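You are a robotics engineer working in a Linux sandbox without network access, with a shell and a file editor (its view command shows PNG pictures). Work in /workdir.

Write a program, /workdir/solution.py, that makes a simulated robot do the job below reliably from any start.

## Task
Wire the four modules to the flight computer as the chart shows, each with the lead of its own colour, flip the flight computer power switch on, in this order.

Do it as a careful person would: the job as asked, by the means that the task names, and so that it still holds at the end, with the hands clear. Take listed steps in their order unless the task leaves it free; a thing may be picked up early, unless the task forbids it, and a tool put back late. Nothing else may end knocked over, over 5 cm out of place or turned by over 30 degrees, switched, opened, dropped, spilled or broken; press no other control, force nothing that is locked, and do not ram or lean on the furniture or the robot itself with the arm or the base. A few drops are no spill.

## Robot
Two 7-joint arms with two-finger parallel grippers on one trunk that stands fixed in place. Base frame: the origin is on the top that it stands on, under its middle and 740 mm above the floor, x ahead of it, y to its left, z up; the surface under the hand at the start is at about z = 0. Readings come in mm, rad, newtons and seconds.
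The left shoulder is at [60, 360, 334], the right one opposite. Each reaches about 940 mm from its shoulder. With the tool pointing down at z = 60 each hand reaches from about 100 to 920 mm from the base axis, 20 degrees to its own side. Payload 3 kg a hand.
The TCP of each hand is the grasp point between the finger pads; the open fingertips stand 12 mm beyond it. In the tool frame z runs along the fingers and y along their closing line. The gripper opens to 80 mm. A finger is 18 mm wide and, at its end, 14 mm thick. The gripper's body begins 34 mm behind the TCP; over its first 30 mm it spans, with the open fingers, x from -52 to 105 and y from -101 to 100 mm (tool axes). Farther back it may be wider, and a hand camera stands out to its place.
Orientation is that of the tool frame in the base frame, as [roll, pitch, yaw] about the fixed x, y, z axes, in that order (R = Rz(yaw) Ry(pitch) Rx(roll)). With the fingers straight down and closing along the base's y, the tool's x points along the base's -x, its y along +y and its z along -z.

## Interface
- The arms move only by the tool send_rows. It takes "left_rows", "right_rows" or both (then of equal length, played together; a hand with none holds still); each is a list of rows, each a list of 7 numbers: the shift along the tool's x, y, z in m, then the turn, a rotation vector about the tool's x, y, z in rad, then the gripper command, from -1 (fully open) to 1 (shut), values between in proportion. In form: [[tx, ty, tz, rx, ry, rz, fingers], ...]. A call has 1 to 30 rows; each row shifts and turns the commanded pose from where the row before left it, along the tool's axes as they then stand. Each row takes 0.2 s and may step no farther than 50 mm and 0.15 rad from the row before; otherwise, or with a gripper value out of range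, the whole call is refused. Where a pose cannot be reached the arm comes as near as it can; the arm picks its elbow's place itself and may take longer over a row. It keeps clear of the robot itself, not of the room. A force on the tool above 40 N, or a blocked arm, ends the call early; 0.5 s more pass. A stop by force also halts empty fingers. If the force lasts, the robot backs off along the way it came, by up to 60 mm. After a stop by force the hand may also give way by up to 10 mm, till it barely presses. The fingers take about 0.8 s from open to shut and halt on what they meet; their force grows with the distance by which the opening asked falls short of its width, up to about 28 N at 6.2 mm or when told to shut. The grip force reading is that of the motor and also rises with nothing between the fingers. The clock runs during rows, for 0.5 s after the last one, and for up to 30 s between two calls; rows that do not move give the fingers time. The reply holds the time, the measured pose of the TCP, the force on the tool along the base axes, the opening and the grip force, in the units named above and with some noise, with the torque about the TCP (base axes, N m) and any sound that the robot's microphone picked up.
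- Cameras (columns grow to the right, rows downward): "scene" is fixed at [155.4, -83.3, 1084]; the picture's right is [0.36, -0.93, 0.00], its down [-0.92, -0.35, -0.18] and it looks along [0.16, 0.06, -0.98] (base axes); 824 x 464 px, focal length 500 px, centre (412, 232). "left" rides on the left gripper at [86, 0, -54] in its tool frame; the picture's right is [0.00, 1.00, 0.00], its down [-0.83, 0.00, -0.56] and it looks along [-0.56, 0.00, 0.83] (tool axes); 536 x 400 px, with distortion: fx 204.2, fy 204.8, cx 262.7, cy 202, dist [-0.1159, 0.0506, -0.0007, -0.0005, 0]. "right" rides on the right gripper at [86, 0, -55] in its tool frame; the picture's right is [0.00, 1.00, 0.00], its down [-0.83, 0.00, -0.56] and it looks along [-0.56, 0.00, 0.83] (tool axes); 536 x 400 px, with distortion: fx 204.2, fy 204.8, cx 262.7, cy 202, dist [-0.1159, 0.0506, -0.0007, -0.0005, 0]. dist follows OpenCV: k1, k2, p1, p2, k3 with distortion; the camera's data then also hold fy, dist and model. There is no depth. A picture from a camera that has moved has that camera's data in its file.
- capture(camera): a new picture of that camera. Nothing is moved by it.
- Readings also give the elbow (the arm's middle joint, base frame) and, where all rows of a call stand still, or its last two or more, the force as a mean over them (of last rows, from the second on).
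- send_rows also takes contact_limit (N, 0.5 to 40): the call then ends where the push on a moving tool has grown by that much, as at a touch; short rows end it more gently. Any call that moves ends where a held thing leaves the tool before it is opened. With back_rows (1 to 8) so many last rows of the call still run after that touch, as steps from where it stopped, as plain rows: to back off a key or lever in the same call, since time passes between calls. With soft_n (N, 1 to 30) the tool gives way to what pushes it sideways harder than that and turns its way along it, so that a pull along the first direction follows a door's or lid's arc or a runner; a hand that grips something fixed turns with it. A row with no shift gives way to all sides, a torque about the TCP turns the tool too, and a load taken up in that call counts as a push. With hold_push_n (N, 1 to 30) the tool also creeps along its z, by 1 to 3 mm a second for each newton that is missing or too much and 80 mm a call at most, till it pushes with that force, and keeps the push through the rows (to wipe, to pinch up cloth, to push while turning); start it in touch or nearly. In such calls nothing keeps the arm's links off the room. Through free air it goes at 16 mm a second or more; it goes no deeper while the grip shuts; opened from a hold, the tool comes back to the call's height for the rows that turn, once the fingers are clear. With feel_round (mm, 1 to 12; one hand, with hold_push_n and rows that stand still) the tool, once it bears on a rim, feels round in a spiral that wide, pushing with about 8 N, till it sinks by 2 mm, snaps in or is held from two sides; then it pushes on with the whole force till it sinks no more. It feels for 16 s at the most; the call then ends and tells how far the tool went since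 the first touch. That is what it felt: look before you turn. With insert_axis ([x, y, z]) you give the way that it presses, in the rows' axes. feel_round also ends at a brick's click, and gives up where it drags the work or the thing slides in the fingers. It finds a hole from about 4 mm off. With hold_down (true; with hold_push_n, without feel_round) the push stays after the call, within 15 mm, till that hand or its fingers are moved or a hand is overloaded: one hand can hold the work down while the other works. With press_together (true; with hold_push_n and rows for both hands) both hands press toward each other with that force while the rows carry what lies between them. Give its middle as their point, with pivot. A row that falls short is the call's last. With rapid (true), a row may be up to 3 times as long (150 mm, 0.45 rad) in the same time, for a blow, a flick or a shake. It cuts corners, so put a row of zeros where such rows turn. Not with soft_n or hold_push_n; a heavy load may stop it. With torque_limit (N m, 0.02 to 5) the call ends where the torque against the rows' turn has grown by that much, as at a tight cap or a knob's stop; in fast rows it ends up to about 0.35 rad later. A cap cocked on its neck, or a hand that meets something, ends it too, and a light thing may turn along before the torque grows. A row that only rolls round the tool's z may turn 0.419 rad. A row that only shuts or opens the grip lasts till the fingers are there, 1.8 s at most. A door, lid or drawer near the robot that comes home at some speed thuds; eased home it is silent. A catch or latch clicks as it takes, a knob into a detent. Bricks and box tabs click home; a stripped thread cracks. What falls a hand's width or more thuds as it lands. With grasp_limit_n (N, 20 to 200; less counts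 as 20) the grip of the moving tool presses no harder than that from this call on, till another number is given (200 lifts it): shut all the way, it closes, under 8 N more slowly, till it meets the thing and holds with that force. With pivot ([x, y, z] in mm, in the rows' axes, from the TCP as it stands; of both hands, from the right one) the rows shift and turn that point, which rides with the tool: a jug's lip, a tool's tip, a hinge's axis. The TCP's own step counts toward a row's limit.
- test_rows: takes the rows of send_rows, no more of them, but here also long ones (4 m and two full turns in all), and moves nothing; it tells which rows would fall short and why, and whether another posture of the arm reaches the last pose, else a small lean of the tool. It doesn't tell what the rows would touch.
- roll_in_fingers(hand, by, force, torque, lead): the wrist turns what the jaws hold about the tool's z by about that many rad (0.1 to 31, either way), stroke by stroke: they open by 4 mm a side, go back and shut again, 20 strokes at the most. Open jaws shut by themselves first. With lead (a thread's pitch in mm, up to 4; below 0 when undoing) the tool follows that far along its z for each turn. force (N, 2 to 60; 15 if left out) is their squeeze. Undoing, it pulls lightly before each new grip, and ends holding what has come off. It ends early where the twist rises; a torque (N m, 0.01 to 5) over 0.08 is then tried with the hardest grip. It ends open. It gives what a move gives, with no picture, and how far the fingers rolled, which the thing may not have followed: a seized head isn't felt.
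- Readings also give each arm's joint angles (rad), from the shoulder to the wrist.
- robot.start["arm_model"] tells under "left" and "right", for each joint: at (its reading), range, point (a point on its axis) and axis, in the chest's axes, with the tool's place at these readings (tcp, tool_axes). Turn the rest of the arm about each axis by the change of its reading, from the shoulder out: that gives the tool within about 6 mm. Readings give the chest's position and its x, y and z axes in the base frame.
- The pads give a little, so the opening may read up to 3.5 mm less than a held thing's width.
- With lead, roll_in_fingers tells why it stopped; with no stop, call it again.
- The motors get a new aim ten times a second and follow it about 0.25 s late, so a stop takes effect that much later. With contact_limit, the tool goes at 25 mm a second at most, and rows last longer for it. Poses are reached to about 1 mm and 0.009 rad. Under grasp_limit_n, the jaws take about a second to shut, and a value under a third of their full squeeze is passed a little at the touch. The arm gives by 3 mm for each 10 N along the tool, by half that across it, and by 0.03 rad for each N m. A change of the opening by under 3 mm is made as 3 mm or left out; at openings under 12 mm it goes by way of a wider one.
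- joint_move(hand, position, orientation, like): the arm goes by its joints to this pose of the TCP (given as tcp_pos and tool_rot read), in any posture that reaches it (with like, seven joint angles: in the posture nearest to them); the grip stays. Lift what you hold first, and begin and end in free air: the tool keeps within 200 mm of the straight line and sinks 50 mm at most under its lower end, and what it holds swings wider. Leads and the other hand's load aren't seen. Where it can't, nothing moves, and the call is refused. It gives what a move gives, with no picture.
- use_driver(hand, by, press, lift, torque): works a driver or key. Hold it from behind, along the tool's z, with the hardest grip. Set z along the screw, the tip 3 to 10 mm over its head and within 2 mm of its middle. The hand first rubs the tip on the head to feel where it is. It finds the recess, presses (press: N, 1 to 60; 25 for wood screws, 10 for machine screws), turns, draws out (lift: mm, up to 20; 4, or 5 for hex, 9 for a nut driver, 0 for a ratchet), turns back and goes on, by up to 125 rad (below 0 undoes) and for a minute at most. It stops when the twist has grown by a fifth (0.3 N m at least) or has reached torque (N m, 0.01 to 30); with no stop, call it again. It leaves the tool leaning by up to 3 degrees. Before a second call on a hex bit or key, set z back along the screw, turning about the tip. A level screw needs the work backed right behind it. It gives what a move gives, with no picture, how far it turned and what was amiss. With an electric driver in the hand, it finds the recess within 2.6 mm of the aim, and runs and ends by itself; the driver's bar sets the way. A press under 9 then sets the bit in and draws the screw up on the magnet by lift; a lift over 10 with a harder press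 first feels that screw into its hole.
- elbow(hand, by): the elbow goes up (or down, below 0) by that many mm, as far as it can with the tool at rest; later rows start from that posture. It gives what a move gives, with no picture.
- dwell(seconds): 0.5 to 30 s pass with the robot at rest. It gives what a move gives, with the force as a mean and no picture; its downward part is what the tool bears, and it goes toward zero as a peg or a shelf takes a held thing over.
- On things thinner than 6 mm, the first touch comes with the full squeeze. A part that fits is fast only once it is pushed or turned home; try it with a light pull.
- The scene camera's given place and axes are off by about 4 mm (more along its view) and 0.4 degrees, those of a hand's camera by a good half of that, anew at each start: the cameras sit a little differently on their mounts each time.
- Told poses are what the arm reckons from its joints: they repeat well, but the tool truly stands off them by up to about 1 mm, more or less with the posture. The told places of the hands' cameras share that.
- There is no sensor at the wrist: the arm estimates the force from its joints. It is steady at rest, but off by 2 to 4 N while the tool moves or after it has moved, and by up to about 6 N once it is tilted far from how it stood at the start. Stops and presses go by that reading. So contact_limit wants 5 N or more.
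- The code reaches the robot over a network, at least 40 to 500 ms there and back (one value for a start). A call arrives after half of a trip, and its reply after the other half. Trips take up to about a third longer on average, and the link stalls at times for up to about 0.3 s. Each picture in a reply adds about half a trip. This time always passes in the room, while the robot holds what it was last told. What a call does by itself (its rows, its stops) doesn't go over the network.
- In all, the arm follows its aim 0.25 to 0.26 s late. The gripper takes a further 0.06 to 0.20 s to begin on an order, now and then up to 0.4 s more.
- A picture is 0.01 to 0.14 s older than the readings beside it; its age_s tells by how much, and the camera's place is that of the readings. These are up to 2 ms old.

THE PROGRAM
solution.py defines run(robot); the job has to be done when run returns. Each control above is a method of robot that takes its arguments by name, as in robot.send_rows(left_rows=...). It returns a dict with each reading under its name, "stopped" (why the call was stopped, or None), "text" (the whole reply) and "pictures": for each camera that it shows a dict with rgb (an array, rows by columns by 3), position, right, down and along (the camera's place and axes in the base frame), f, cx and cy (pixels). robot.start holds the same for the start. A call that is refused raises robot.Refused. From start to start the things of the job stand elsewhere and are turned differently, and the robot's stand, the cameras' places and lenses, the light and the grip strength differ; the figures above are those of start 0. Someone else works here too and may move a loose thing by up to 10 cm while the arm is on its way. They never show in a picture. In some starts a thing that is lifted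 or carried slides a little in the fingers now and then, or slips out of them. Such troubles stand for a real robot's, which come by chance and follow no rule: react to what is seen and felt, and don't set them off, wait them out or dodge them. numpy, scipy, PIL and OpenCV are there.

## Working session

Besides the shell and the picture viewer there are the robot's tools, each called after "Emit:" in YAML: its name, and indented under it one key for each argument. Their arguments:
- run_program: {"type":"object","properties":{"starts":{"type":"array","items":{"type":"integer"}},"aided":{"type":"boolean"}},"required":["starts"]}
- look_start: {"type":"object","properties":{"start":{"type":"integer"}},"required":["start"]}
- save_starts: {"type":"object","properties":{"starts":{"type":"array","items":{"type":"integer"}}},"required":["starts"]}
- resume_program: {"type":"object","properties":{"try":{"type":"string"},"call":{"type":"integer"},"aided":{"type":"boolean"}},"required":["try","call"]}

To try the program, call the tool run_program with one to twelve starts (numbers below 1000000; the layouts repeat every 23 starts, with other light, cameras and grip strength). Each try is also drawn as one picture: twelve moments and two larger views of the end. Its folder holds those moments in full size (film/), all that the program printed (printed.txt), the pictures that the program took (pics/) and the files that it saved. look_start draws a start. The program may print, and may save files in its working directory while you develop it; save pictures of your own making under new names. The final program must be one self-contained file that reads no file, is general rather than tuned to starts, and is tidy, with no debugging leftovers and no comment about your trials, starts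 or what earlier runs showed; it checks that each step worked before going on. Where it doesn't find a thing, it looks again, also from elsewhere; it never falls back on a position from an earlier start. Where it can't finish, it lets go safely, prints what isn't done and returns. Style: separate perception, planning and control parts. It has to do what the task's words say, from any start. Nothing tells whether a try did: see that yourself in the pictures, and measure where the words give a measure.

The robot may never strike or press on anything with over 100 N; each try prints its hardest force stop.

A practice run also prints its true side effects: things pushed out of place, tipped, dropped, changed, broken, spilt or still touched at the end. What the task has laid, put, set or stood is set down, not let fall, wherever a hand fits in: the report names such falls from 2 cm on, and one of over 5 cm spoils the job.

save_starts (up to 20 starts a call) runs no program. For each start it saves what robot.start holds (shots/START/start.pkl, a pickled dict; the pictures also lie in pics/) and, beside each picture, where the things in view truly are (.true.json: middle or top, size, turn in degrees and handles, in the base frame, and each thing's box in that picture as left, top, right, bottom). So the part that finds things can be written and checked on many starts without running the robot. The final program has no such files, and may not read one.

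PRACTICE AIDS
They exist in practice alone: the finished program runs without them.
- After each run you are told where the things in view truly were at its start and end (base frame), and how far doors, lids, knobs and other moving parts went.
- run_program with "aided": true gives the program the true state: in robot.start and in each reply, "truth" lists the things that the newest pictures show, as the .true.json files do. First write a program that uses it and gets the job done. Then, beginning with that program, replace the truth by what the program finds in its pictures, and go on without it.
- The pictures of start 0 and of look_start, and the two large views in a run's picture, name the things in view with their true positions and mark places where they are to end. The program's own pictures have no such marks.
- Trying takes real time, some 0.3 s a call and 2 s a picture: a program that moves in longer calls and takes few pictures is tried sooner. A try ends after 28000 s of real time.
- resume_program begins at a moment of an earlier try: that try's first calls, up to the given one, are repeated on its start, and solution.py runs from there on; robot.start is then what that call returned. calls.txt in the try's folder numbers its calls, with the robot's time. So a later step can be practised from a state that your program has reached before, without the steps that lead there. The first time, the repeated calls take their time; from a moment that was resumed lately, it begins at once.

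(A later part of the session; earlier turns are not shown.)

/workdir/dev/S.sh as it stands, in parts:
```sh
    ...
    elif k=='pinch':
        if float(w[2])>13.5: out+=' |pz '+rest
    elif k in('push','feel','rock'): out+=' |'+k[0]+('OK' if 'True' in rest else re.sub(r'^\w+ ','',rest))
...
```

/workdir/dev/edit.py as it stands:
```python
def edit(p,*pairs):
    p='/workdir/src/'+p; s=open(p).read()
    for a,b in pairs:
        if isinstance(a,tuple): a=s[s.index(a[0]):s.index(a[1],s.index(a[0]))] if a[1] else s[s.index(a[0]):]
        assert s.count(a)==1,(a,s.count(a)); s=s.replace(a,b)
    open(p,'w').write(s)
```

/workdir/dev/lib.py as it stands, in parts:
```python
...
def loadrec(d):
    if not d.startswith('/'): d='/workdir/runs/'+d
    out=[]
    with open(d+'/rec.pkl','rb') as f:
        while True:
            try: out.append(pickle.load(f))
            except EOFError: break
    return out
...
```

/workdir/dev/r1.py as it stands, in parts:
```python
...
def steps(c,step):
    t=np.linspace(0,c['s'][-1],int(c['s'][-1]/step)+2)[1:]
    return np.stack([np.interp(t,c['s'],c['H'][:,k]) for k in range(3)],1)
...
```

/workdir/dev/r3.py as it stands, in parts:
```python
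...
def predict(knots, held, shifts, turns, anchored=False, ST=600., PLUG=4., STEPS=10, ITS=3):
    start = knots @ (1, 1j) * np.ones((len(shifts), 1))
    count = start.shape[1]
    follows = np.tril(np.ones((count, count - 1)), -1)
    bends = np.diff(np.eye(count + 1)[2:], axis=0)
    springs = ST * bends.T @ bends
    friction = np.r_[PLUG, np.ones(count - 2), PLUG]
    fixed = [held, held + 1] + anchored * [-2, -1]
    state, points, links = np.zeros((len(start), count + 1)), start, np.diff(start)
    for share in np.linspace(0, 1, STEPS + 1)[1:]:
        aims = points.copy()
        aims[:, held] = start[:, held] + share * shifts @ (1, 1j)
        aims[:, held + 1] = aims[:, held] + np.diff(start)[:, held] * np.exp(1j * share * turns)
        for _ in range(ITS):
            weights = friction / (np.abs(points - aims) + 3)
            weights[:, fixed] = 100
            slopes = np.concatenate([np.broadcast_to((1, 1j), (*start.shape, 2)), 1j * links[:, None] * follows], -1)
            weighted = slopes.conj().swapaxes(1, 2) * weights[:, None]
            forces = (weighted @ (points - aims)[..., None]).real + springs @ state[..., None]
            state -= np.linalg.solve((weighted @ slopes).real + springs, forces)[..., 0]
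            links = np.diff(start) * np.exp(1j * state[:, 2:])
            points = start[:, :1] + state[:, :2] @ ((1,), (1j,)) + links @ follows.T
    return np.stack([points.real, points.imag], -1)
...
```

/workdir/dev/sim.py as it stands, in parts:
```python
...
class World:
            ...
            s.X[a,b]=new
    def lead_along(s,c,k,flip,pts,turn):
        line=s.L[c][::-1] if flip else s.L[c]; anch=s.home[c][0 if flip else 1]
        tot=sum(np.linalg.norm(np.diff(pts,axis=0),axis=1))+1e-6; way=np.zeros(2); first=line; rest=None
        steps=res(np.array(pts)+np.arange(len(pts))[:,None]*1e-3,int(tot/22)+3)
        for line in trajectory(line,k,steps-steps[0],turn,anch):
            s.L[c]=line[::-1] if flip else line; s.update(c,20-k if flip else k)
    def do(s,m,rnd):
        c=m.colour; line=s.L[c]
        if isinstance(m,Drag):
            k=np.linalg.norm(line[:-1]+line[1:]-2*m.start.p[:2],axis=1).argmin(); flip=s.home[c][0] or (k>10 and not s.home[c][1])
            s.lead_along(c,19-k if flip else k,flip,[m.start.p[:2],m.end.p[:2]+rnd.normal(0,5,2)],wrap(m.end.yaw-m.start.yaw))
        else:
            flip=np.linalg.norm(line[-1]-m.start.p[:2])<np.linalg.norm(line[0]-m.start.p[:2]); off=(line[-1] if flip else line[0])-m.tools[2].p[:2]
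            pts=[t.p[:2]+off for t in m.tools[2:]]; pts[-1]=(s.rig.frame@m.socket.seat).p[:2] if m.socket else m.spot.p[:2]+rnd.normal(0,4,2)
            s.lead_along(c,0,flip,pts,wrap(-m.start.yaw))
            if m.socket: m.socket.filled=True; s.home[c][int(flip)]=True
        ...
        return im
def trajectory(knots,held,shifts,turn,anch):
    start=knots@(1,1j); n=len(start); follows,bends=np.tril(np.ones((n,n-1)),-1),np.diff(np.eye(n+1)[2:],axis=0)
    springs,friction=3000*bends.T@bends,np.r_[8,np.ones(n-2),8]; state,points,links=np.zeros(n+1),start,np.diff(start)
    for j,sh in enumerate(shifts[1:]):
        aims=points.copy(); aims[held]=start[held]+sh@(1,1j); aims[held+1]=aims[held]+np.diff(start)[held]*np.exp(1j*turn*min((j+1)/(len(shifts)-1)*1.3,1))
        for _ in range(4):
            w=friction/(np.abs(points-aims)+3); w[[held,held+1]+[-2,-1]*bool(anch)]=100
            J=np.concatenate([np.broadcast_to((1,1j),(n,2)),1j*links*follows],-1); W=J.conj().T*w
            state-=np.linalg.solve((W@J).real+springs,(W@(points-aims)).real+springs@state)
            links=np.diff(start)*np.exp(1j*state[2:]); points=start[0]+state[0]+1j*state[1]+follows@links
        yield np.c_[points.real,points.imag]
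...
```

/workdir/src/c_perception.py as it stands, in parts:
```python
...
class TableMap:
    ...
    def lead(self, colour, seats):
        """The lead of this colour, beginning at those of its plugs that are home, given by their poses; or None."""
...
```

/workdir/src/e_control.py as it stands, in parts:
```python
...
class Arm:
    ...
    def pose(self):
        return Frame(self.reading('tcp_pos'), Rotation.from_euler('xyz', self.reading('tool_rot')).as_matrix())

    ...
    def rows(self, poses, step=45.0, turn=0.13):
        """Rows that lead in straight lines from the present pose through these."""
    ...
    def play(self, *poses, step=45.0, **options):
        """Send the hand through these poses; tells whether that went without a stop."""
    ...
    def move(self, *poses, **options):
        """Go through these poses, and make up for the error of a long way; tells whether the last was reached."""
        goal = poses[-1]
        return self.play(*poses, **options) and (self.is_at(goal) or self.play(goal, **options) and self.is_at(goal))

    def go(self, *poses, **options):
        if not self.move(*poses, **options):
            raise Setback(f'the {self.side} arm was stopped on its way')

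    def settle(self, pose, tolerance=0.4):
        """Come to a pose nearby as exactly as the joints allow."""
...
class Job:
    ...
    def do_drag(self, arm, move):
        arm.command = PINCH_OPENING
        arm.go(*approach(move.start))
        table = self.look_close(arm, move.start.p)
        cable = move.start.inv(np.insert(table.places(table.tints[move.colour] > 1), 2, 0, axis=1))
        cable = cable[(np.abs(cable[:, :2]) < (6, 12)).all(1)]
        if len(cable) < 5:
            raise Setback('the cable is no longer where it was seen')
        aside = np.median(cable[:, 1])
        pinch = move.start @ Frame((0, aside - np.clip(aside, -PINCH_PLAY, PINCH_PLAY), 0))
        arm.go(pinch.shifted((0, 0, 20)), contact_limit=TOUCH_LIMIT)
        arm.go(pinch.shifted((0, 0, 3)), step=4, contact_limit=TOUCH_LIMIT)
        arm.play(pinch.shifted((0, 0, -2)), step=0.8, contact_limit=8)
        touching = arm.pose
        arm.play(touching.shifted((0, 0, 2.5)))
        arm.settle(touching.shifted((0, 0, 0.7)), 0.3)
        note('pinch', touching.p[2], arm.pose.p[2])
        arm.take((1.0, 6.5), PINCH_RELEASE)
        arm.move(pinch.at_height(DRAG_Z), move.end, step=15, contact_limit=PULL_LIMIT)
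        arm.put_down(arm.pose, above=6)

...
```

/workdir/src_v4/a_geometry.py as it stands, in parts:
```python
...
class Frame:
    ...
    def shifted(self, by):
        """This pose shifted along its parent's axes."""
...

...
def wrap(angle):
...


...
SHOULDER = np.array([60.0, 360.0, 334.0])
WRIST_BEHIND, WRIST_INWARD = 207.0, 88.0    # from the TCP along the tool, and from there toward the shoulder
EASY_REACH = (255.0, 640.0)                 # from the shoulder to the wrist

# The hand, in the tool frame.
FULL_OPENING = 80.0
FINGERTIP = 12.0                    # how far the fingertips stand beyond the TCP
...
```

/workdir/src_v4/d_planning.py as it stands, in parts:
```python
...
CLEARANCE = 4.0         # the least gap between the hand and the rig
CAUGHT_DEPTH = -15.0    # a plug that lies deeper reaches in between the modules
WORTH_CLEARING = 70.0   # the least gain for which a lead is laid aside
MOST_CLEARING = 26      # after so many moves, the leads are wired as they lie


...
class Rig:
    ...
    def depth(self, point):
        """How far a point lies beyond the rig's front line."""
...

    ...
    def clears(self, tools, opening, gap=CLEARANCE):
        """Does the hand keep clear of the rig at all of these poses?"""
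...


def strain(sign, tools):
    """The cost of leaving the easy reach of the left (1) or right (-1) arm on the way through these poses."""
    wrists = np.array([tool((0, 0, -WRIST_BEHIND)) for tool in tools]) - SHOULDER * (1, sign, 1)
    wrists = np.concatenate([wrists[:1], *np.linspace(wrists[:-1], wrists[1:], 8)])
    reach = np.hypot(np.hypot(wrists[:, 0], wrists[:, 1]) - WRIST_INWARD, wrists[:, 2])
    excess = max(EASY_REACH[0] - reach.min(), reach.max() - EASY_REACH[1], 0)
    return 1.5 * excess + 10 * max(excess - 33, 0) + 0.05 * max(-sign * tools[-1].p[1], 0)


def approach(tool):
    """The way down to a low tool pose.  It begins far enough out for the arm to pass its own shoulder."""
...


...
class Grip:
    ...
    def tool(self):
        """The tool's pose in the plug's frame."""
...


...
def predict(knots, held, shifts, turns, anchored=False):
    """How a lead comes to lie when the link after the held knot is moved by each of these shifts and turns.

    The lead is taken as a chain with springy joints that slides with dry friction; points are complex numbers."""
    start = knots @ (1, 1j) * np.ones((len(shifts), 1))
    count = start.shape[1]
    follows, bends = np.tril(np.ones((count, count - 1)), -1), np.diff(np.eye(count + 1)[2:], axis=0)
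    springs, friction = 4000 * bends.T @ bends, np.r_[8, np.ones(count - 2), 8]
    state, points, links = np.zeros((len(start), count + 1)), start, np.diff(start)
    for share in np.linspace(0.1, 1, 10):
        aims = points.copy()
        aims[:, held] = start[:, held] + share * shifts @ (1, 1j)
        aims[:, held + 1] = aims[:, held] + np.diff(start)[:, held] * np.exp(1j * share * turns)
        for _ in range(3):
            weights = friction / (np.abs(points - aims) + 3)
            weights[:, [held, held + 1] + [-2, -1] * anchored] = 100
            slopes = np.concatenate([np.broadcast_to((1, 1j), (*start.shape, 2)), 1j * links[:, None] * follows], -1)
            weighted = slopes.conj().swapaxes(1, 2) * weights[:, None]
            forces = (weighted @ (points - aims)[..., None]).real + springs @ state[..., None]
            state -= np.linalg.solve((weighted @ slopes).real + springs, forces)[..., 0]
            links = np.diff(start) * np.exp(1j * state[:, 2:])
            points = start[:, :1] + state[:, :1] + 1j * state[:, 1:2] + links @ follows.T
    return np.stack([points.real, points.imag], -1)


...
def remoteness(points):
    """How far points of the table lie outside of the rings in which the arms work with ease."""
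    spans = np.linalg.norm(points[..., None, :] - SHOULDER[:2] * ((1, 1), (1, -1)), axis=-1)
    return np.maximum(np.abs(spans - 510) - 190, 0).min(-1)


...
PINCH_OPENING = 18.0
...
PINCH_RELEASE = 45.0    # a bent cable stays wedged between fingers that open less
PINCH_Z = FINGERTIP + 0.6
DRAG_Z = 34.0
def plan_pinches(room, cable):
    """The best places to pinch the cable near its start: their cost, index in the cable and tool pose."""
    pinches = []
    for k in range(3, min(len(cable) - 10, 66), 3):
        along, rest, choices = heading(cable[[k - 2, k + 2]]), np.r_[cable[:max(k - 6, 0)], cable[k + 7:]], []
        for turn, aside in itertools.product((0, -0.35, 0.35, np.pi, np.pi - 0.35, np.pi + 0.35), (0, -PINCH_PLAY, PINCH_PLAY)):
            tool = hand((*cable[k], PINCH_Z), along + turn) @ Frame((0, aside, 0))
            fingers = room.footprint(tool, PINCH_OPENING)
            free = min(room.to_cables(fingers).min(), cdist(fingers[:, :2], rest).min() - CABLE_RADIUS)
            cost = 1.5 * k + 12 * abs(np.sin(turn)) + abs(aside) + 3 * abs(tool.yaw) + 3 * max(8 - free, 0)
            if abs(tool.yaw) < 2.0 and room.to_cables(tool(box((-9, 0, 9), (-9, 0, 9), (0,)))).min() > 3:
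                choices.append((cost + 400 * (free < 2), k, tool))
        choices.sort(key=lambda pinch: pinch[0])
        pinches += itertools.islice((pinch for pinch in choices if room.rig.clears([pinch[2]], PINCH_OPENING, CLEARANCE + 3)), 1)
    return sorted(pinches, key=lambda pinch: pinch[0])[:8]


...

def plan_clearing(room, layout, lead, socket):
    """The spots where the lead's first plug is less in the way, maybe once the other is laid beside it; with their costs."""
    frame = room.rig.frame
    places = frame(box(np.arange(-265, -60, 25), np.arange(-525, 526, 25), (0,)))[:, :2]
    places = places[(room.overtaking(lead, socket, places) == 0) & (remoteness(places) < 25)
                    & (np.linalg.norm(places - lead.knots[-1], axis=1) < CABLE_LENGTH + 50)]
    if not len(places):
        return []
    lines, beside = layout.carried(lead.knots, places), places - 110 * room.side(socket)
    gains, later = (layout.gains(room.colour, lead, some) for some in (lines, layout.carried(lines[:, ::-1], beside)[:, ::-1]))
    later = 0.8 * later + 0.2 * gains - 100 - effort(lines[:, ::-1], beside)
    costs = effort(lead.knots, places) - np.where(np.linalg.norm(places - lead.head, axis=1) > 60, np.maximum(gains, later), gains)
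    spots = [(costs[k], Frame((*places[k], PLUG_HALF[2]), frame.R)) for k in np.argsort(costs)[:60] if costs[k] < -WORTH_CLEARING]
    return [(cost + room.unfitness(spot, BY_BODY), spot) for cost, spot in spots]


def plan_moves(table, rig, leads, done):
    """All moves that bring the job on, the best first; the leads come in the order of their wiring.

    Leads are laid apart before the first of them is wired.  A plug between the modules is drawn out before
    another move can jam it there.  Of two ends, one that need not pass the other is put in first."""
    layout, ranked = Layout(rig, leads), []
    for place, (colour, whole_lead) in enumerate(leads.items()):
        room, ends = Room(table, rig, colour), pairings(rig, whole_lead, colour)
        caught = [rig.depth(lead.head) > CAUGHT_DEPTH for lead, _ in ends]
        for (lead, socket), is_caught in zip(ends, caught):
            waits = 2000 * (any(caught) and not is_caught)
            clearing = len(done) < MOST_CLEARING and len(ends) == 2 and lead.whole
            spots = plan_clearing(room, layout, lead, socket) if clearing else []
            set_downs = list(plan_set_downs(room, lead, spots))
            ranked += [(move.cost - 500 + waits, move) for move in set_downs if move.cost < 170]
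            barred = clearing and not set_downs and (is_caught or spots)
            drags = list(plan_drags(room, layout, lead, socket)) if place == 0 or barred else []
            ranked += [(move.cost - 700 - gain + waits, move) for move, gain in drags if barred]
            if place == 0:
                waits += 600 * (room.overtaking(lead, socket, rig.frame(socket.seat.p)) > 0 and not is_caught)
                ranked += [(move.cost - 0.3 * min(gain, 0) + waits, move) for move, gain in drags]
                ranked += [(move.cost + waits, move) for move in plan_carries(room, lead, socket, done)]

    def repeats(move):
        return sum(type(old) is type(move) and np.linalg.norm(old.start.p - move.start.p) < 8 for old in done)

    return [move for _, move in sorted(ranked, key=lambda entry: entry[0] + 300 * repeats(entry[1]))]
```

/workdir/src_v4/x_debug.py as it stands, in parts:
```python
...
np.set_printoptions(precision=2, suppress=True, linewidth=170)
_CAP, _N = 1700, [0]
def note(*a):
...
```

```bash
cd /workdir && python3 - <<'E'
exec(open('/workdir/dev/lib.py').read())
for d,ns in (('021_start4',(49,50,51,52,53)),('021_start14',(757,758,759,760)),('021_start20',(143,144,145,146,223,224,225)),('021_start6',(173,174,175,176))):
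    rec=loadrec(d)
    for n in ns:
        name,kw,r=rec[n]; k=[k for k in kw if k.endswith('_rows')]
        if not k: print(n,name); continue
        s=k[0][:-5]; rows=np.array(kw[k[0]])
        print(d[-7:],n,len(rows),(rows[:,:3].sum(0)*1000).round(1),kw.get('contact_limit'),r[s+'_tcp_pos'],r[s+'_ft_force'],r[s+'_grip_width'],[l[:200] for l in r['text'].split('\n') if 'stop' in l.lower() and 'so far' not in l])
E
grep -h -i "hardest" runs/021_*/*.txt | head -20
```

```text
_start4 49 1 [-5.9 -0.5 41.4] 12.0 [299.5, -74.1, 32.7] [-0.7, -0.3, -1.6] 18.3 []
_start4 50 5 [ 0.3  0.6 17.1] 12.0 [300.0, -72.8, 15.9] [-1.4, 0.5, -0.7] 18.3 []
_start4 51 7 [ 0.1 -0.9  5.3] 8 [299.5, -73.5, 12.3] [-1.5, 0.3, -0.6] 18.1 ['stopped in row 6 (left hand): the force on the tool passed its limit at 40 N (the readings are from after the stop); the commanded pose is now the measured one']
_start4 52 1 [-0.   0.  -2.5] None [299.3, -73.4, 14.8] [-0.7, 0.0, -1.9] 18.3 []
_start4 53 1 [-0.2  0.   1.4] None [299.3, -73.2, 13.7] [-1.6, 0.5, -1.6] 18.3 []
start14 757 1 [-0.3 -0.6 43.1] 12.0 [292.9, -207.9, 32.9] [-0.9, 2.2, 1.5] 18.0 []
start14 758 5 [ 0.2 -0.1 17.3] 12.0 [291.8, -208.0, 15.3] [-0.2, 2.2, 1.7] 18.0 []
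start14 759 6 [-0.8 -0.3  4.7] 8 [292.8, -208.1, 12.2] [-1.1, 1.8, 2.4] 18.0 ['stopped in row 6 (right hand): the force on the tool passed its limit at 40 N (the readings are from after the stop); the commanded pose is now the measured one']
start14 760 1 [ 0.   0.  -2.5] None [292.6, -208.2, 14.3] [-1.5, 1.5, 0.9] 18.0 []
start20 143 1 [-0.2  1.1 39.9] 12.0 [238.7, -11.3, 32.3] [0.7, 1.2, -0.1] 18.5 []
start20 144 5 [-0.6 -0.1 16.7] 12.0 [239.3, -11.5, 16.4] [0.6, 1.5, 0.6] 18.5 []
start20 145 8 [-0.   0.3  5.8] 8 [239.9, -11.0, 12.5] [0.8, 1.1, 0.9] 18.5 ['stopped in row 8 (right hand): the force on the tool passed its limit at 40 N (the readings are from after the stop); the commanded pose is now the measured one']
start20 146 1 [-0.  -0.  -2.5] None [239.6, -10.8, 14.8] [0.5, 1.0, 0.5] 18.5 []
start20 223 5 [ 0.4  1.2 17.6] 12.0 [339.4, -112.2, 15.0] [0.5, 1.8, 0.8] 17.6 []
start20 224 6 [-0.3 -0.4  4.4] 8 [340.8, -112.6, 12.4] [0.1, 1.9, 0.4] 17.6 ['stopped in row 6 (right hand): the force on the tool passed its limit at 40 N (the readings are from after the stop); the commanded pose is now the measured one']
start20 225 1 [ 0.  -0.  -2.5] None [340.5, -112.8, 14.6] [0.3, 1.9, -0.3] 17.6 []
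_start6 173 1 [-0.1  0.1 16.8] 12.0 [364.3, -57.4, 29.6] [0.1, -0.9, 2.1] 31.0 []
_start6 174 5 [ 0.2  0.4 12.4] 12.0 [363.9, -57.1, 17.3] [-0.2, -1.3, 3.1] 31.0 []
_start6 175 1 [0. 0. 0.] None [363.8, -57.2, 19.6] [-2.3, -1.2, 5.3] 19.2 ['stopped in row 1 (right hand): the force on the tool passed its limit at 40 N (the readings are from after the stop); the commanded pose is now the measured one']
_start6 176 4 [  8.5   1.8 -38. ] 10.0 [354.9, -56.6, 57.6] [-0.3, 0.6, 0.6] 19.0 []
```

```bash
cd /workdir && python3 - <<'E'
exec(open('/workdir/dev/edit.py').read())
edit('a_geometry.py',
("EASY_REACH = (255.0, 640.0)                 # from the shoulder to the wrist\n",
 "EASY_REACH = (255.0, 640.0)                 # from the shoulder to the wrist\nBASE_ROOM = 245.0                           # from the other arm's base to the TCP\n"))
edit('d_planning.py',
("""WORTH_CLEARING = 70.0   # the least gain for which a lead is laid aside
MOST_CLEARING = 26      # after so many moves, the leads are wired as they lie
""","""WORTH_CLEARING = 70.0   # the least gain for which a lead is laid aside
WEARINESS = 25.0        # what that grows by with each move of the lead
"""),
("""    excess = max(EASY_REACH[0] - reach.min(), reach.max() - EASY_REACH[1], 0)
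""","""    to_base = min(np.linalg.norm(tool.p[:2] - SHOULDER[:2] * (1, -sign)) for tool in tools)
    excess = max(EASY_REACH[0] - reach.min(), reach.max() - EASY_REACH[1], BASE_ROOM - to_base, 0)
"""),
('''    """How a lead comes to lie when the link after the held knot is moved by each of these shifts and turns.
''','''    """How a lead comes to lie when the link after the held knot is moved by each shift and turn, and let go.
'''),
("4000 * bends.T @ bends, np.r_[8, np.ones(count - 2), 8]","3000 * bends.T @ bends, np.r_[12, np.ones(count - 2), 12]"),
("""    for share in np.linspace(0.1, 1, 10):
        aims = points.copy()
        aims[:, held] = start[:, held] + share * shifts @ (1, 1j)
        aims[:, held + 1] = aims[:, held] + np.diff(start)[:, held] * np.exp(1j * share * turns)
""","""    for share in (*np.linspace(0.1, 1, 10), None):
        aims, fixed = points.copy(), [-2, -1] * anchored
        if share:
            aims[:, held] = start[:, held] + share * shifts @ (1, 1j)
            aims[:, held + 1] = aims[:, held] + np.diff(start)[:, held] * np.exp(1j * share * turns)
            fixed += [held, held + 1]
"""),
("weights[:, [held, held + 1] + [-2, -1] * anchored] = 100","weights[:, fixed] = 100"),
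("    return np.maximum(np.abs(spans - 510) - 190, 0).min(-1)\n",
 "    return np.maximum(np.abs(spans - 510) - 190, BASE_ROOM + 20 - spans[..., ::-1]).clip(0).min(-1)\n"),
("PINCH_Z = FINGERTIP + 0.6","PINCH_Z = FINGERTIP + 1.2"),
("""        pinches += itertools.islice((pinch for pinch in choices if room.rig.clears([pinch[2]], PINCH_OPENING, CLEARANCE + 3)), 1)
    return sorted(pinches, key=lambda pinch: pinch[0])[:8]
""","""        pinches += itertools.islice((pinch for pinch in choices if room.rig.clears([pinch[2]], PINCH_OPENING, CLEARANCE + 3)), 1)
    return sorted(pinches, key=lambda pinch: pinch[0] + min(strain(sign, approach(pinch[2]) + [pinch[2]]) for sign in (1, -1)))[:8]
"""),
('''def plan_clearing(room, layout, lead, socket):
    """The spots where the lead's first plug is less in the way, maybe once the other is laid beside it; with their costs."""
    frame = room.rig.frame
''','''def plan_clearing(room, layout, lead, socket, done):
    """The spots where the lead's first plug is less in the way, maybe once the other is laid beside it; with their costs."""
    frame, worth = room.rig.frame, WORTH_CLEARING + WEARINESS * len(done)
    tried = [lead.head] + [pose.p[:2] for move in done for pose in (move.start, move.tools[-1])]
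'''),
("""(remoteness(places) < 25)
""","""(remoteness(places) < 25) & (cdist(places, tried).min(1) > 40)
"""),
("if costs[k] < -WORTH_CLEARING]","if costs[k] < -worth]"),
("""            clearing = len(done) < MOST_CLEARING and len(ends) == 2 and lead.whole
            spots = plan_clearing(room, layout, lead, socket) if clearing else []
""","""            clearing = len(ends) == 2 and lead.whole and len(own) < MOST_CLEARING
            spots = plan_clearing(room, layout, lead, socket, own) if clearing else []
"""),
("""        caught = [rig.depth(lead.head) > CAUGHT_DEPTH for lead, _ in ends]
""","""        caught = [rig.depth(lead.head) > CAUGHT_DEPTH for lead, _ in ends]
        own = [move for move in done if move.colour == colour]
"""),
("WEARINESS = 25.0        # what that grows by with each move of the lead\n","WEARINESS = 25.0        # what that grows by with each move of the lead\nMOST_CLEARING = 10      # after so many moves, a lead is left as it lies until its turn\n"),
)
edit('e_control.py',
("""        arm.play(pinch.shifted((0, 0, -2)), step=0.8, contact_limit=8)
        touching = arm.pose
        arm.play(touching.shifted((0, 0, 2.5)))
        arm.settle(touching.shifted((0, 0, 0.7)), 0.3)
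        note('pinch', touching.p[2], arm.pose.p[2])
""","""        arm.settle(pinch, 0.4)
        note('pinch', arm.pose.p[2])
"""))
s=open('dev/sim.py').read()
s=s.replace("def trajectory(knots,held,shifts,turn,anch):","def trajectory(knots,held,shifts,turn,anch,rel):")
s=s.replace("np.r_[8,np.ones(n-2),8]","np.r_[10,np.ones(n-2),10]")
s=s.replace("""    for j,sh in enumerate(shifts[1:]):
        aims=points.copy(); aims[held]=start[held]+sh@(1,1j); aims[held+1]=aims[held]+np.diff(start)[held]*np.exp(1j*turn*min((j+1)/(len(shifts)-1)*1.3,1))
""","""    for j,sh in enumerate(list(shifts[1:])+[None]*rel):
        aims=points.copy()
        if sh is not None: aims[held]=start[held]+sh@(1,1j); aims[held+1]=aims[held]+np.diff(start)[held]*np.exp(1j*turn*min((j+1)/(len(shifts)-1)*1.3,1))
""")
s=s.replace("w[[held,held+1]+[-2,-1]*bool(anch)]=100","w[[held,held+1]*(sh is not None)+[-2,-1]*bool(anch)]=100")
s=s.replace("def lead_along(s,c,k,flip,pts,turn):","def lead_along(s,c,k,flip,pts,turn,rel=True):").replace("steps-steps[0],turn,anch)","steps-steps[0],turn,anch,rel)").replace("s.lead_along(c,0,flip,pts,wrap(-m.start.yaw))","s.lead_along(c,0,flip,pts,wrap(-m.start.yaw),not m.socket)")
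open('dev/sim.py','w').write(s)
E
./build.sh && time python3 dev/sim.py $(seq 0 22) 2>&1 | cut -c1-220
```

```text
0: 15 bs ys ys gs r+ r+~ b+ ys b+ ys~ y+ y+ g+~ gD g+ 31s
1: 14 yD bs ys gs gs r+~ r+ b+~ b+ y+ y+ g+~ gs g+ 31s
2: 13 ys bs gs r+~ gs r+ b+ b+ y+ y+ g+~ gs g+ 25s
3: 18 bD~ yD bs yD gs ys r+ gD r+ b+ b+ ys~ y+ yD y+ g+~ gD~ g+ 39s
4: 16 bD ys gs gs r+ bs r+ b+ ys b+ y+ y+ g+~ gs gs g+ 34s
5: 13 yD gs yD r+ r+~ b+ b+ ys~ y+ y+ g+~ gD g+ 30s
6: 14 gD ys ys r+ bs r+ b+ b+ ys~ y+ yD y+ g+~ g+ 30s
7: 20 ys bs(CLASP:g)~ bs ys ys gs r+ rs gs r+~ b+ b+ y+~ yD yD y+~ gD g+~ gD g+ 38s
8: 18 yD bD(CLASP:r) bD~ yD(UNDER:b) gs yD~ ys ys r+ r+ b+ b+ y+~ yD y+ g+~ gs g+ 43s
9: 16 gs gs bs~ ys r+ rs r+ b+~ yD(UNDER!:b) b+ y+ y+ g+~ gs gs g+ 30s
10: 14 gD gs gD ys r+ r+ b+ b+ y+~ yD y+ g+~ gD g+ 28s
11: 18 bs~ yD~ rs ys gs r+~ r+ b+ bD~ yD b+ y+ y+~ gs~ gD g+~ gs g+ 36s
12: 13 bD gs ys r+ r+ b+ yD b+ y+~ y+ g+~ gD g+ 26s
13: 15 bD ys gs r+ r+ gD(UNDER!:r) b+ b+ ys~ y+~ gD(UNDER!:y) y+ g+~ gD g+ 30s
14: 15 yD gs(CLASP:r) gs bs r+ bs ys r+ b+ b+~ y+ yD y+ g+~ g+ 30s
15: 16 ys~ ys bs gs r+ r+ gs b+ yD b+ ys~ y+ y+ g+~ gs g+ 34s
16: 14 bs gD gs gs ys r+ r+ b+ b+ y+~ y+ g+~ gs g+ 28s
17: 17 rD bs gs ys ys ys r+ bs r+ b+ b+ ys y+ y+ g+~ gD g+ 32s
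18: 13 gs bs ys r+ r+ b+ b+ ys~ y+ y+ g+~ gD g+ 25s
19: 16 yD rs bs~ bD ys gs gD r+ r+ b+ ys b+ y+ y+ g+~ g+ 45s
20: 14 yD rD bs gs r+~ r+ b+ b+ y+~ yD y+ g+~ gD g+ 28s
21: 18 ys gs yD ys gs gs r+ bs r+ b+ bD b+ ys~ y+ y+ g+~ gD g+ 40s
22: 18 gD bs gs gs ys r+ r+ b+~ b+ ys y+~ yD yD y+ gs~ g+ gs g+ 36s
real	6m26.821s
user	12m17.021s
sys	0m1.438s
```

```bash
cd /workdir && sed -i 's/_CAP, _N = 1700/_CAP, _N = 2300/' src/x_debug.py && sed -i 's/if float(w\[2\])>13.5/if abs(float(w[2])-13.2)>0.5/' dev/S.sh && ./build.sh && rm -rf src_v5 && cp -r src src_v5
```

```text
(no output)
```

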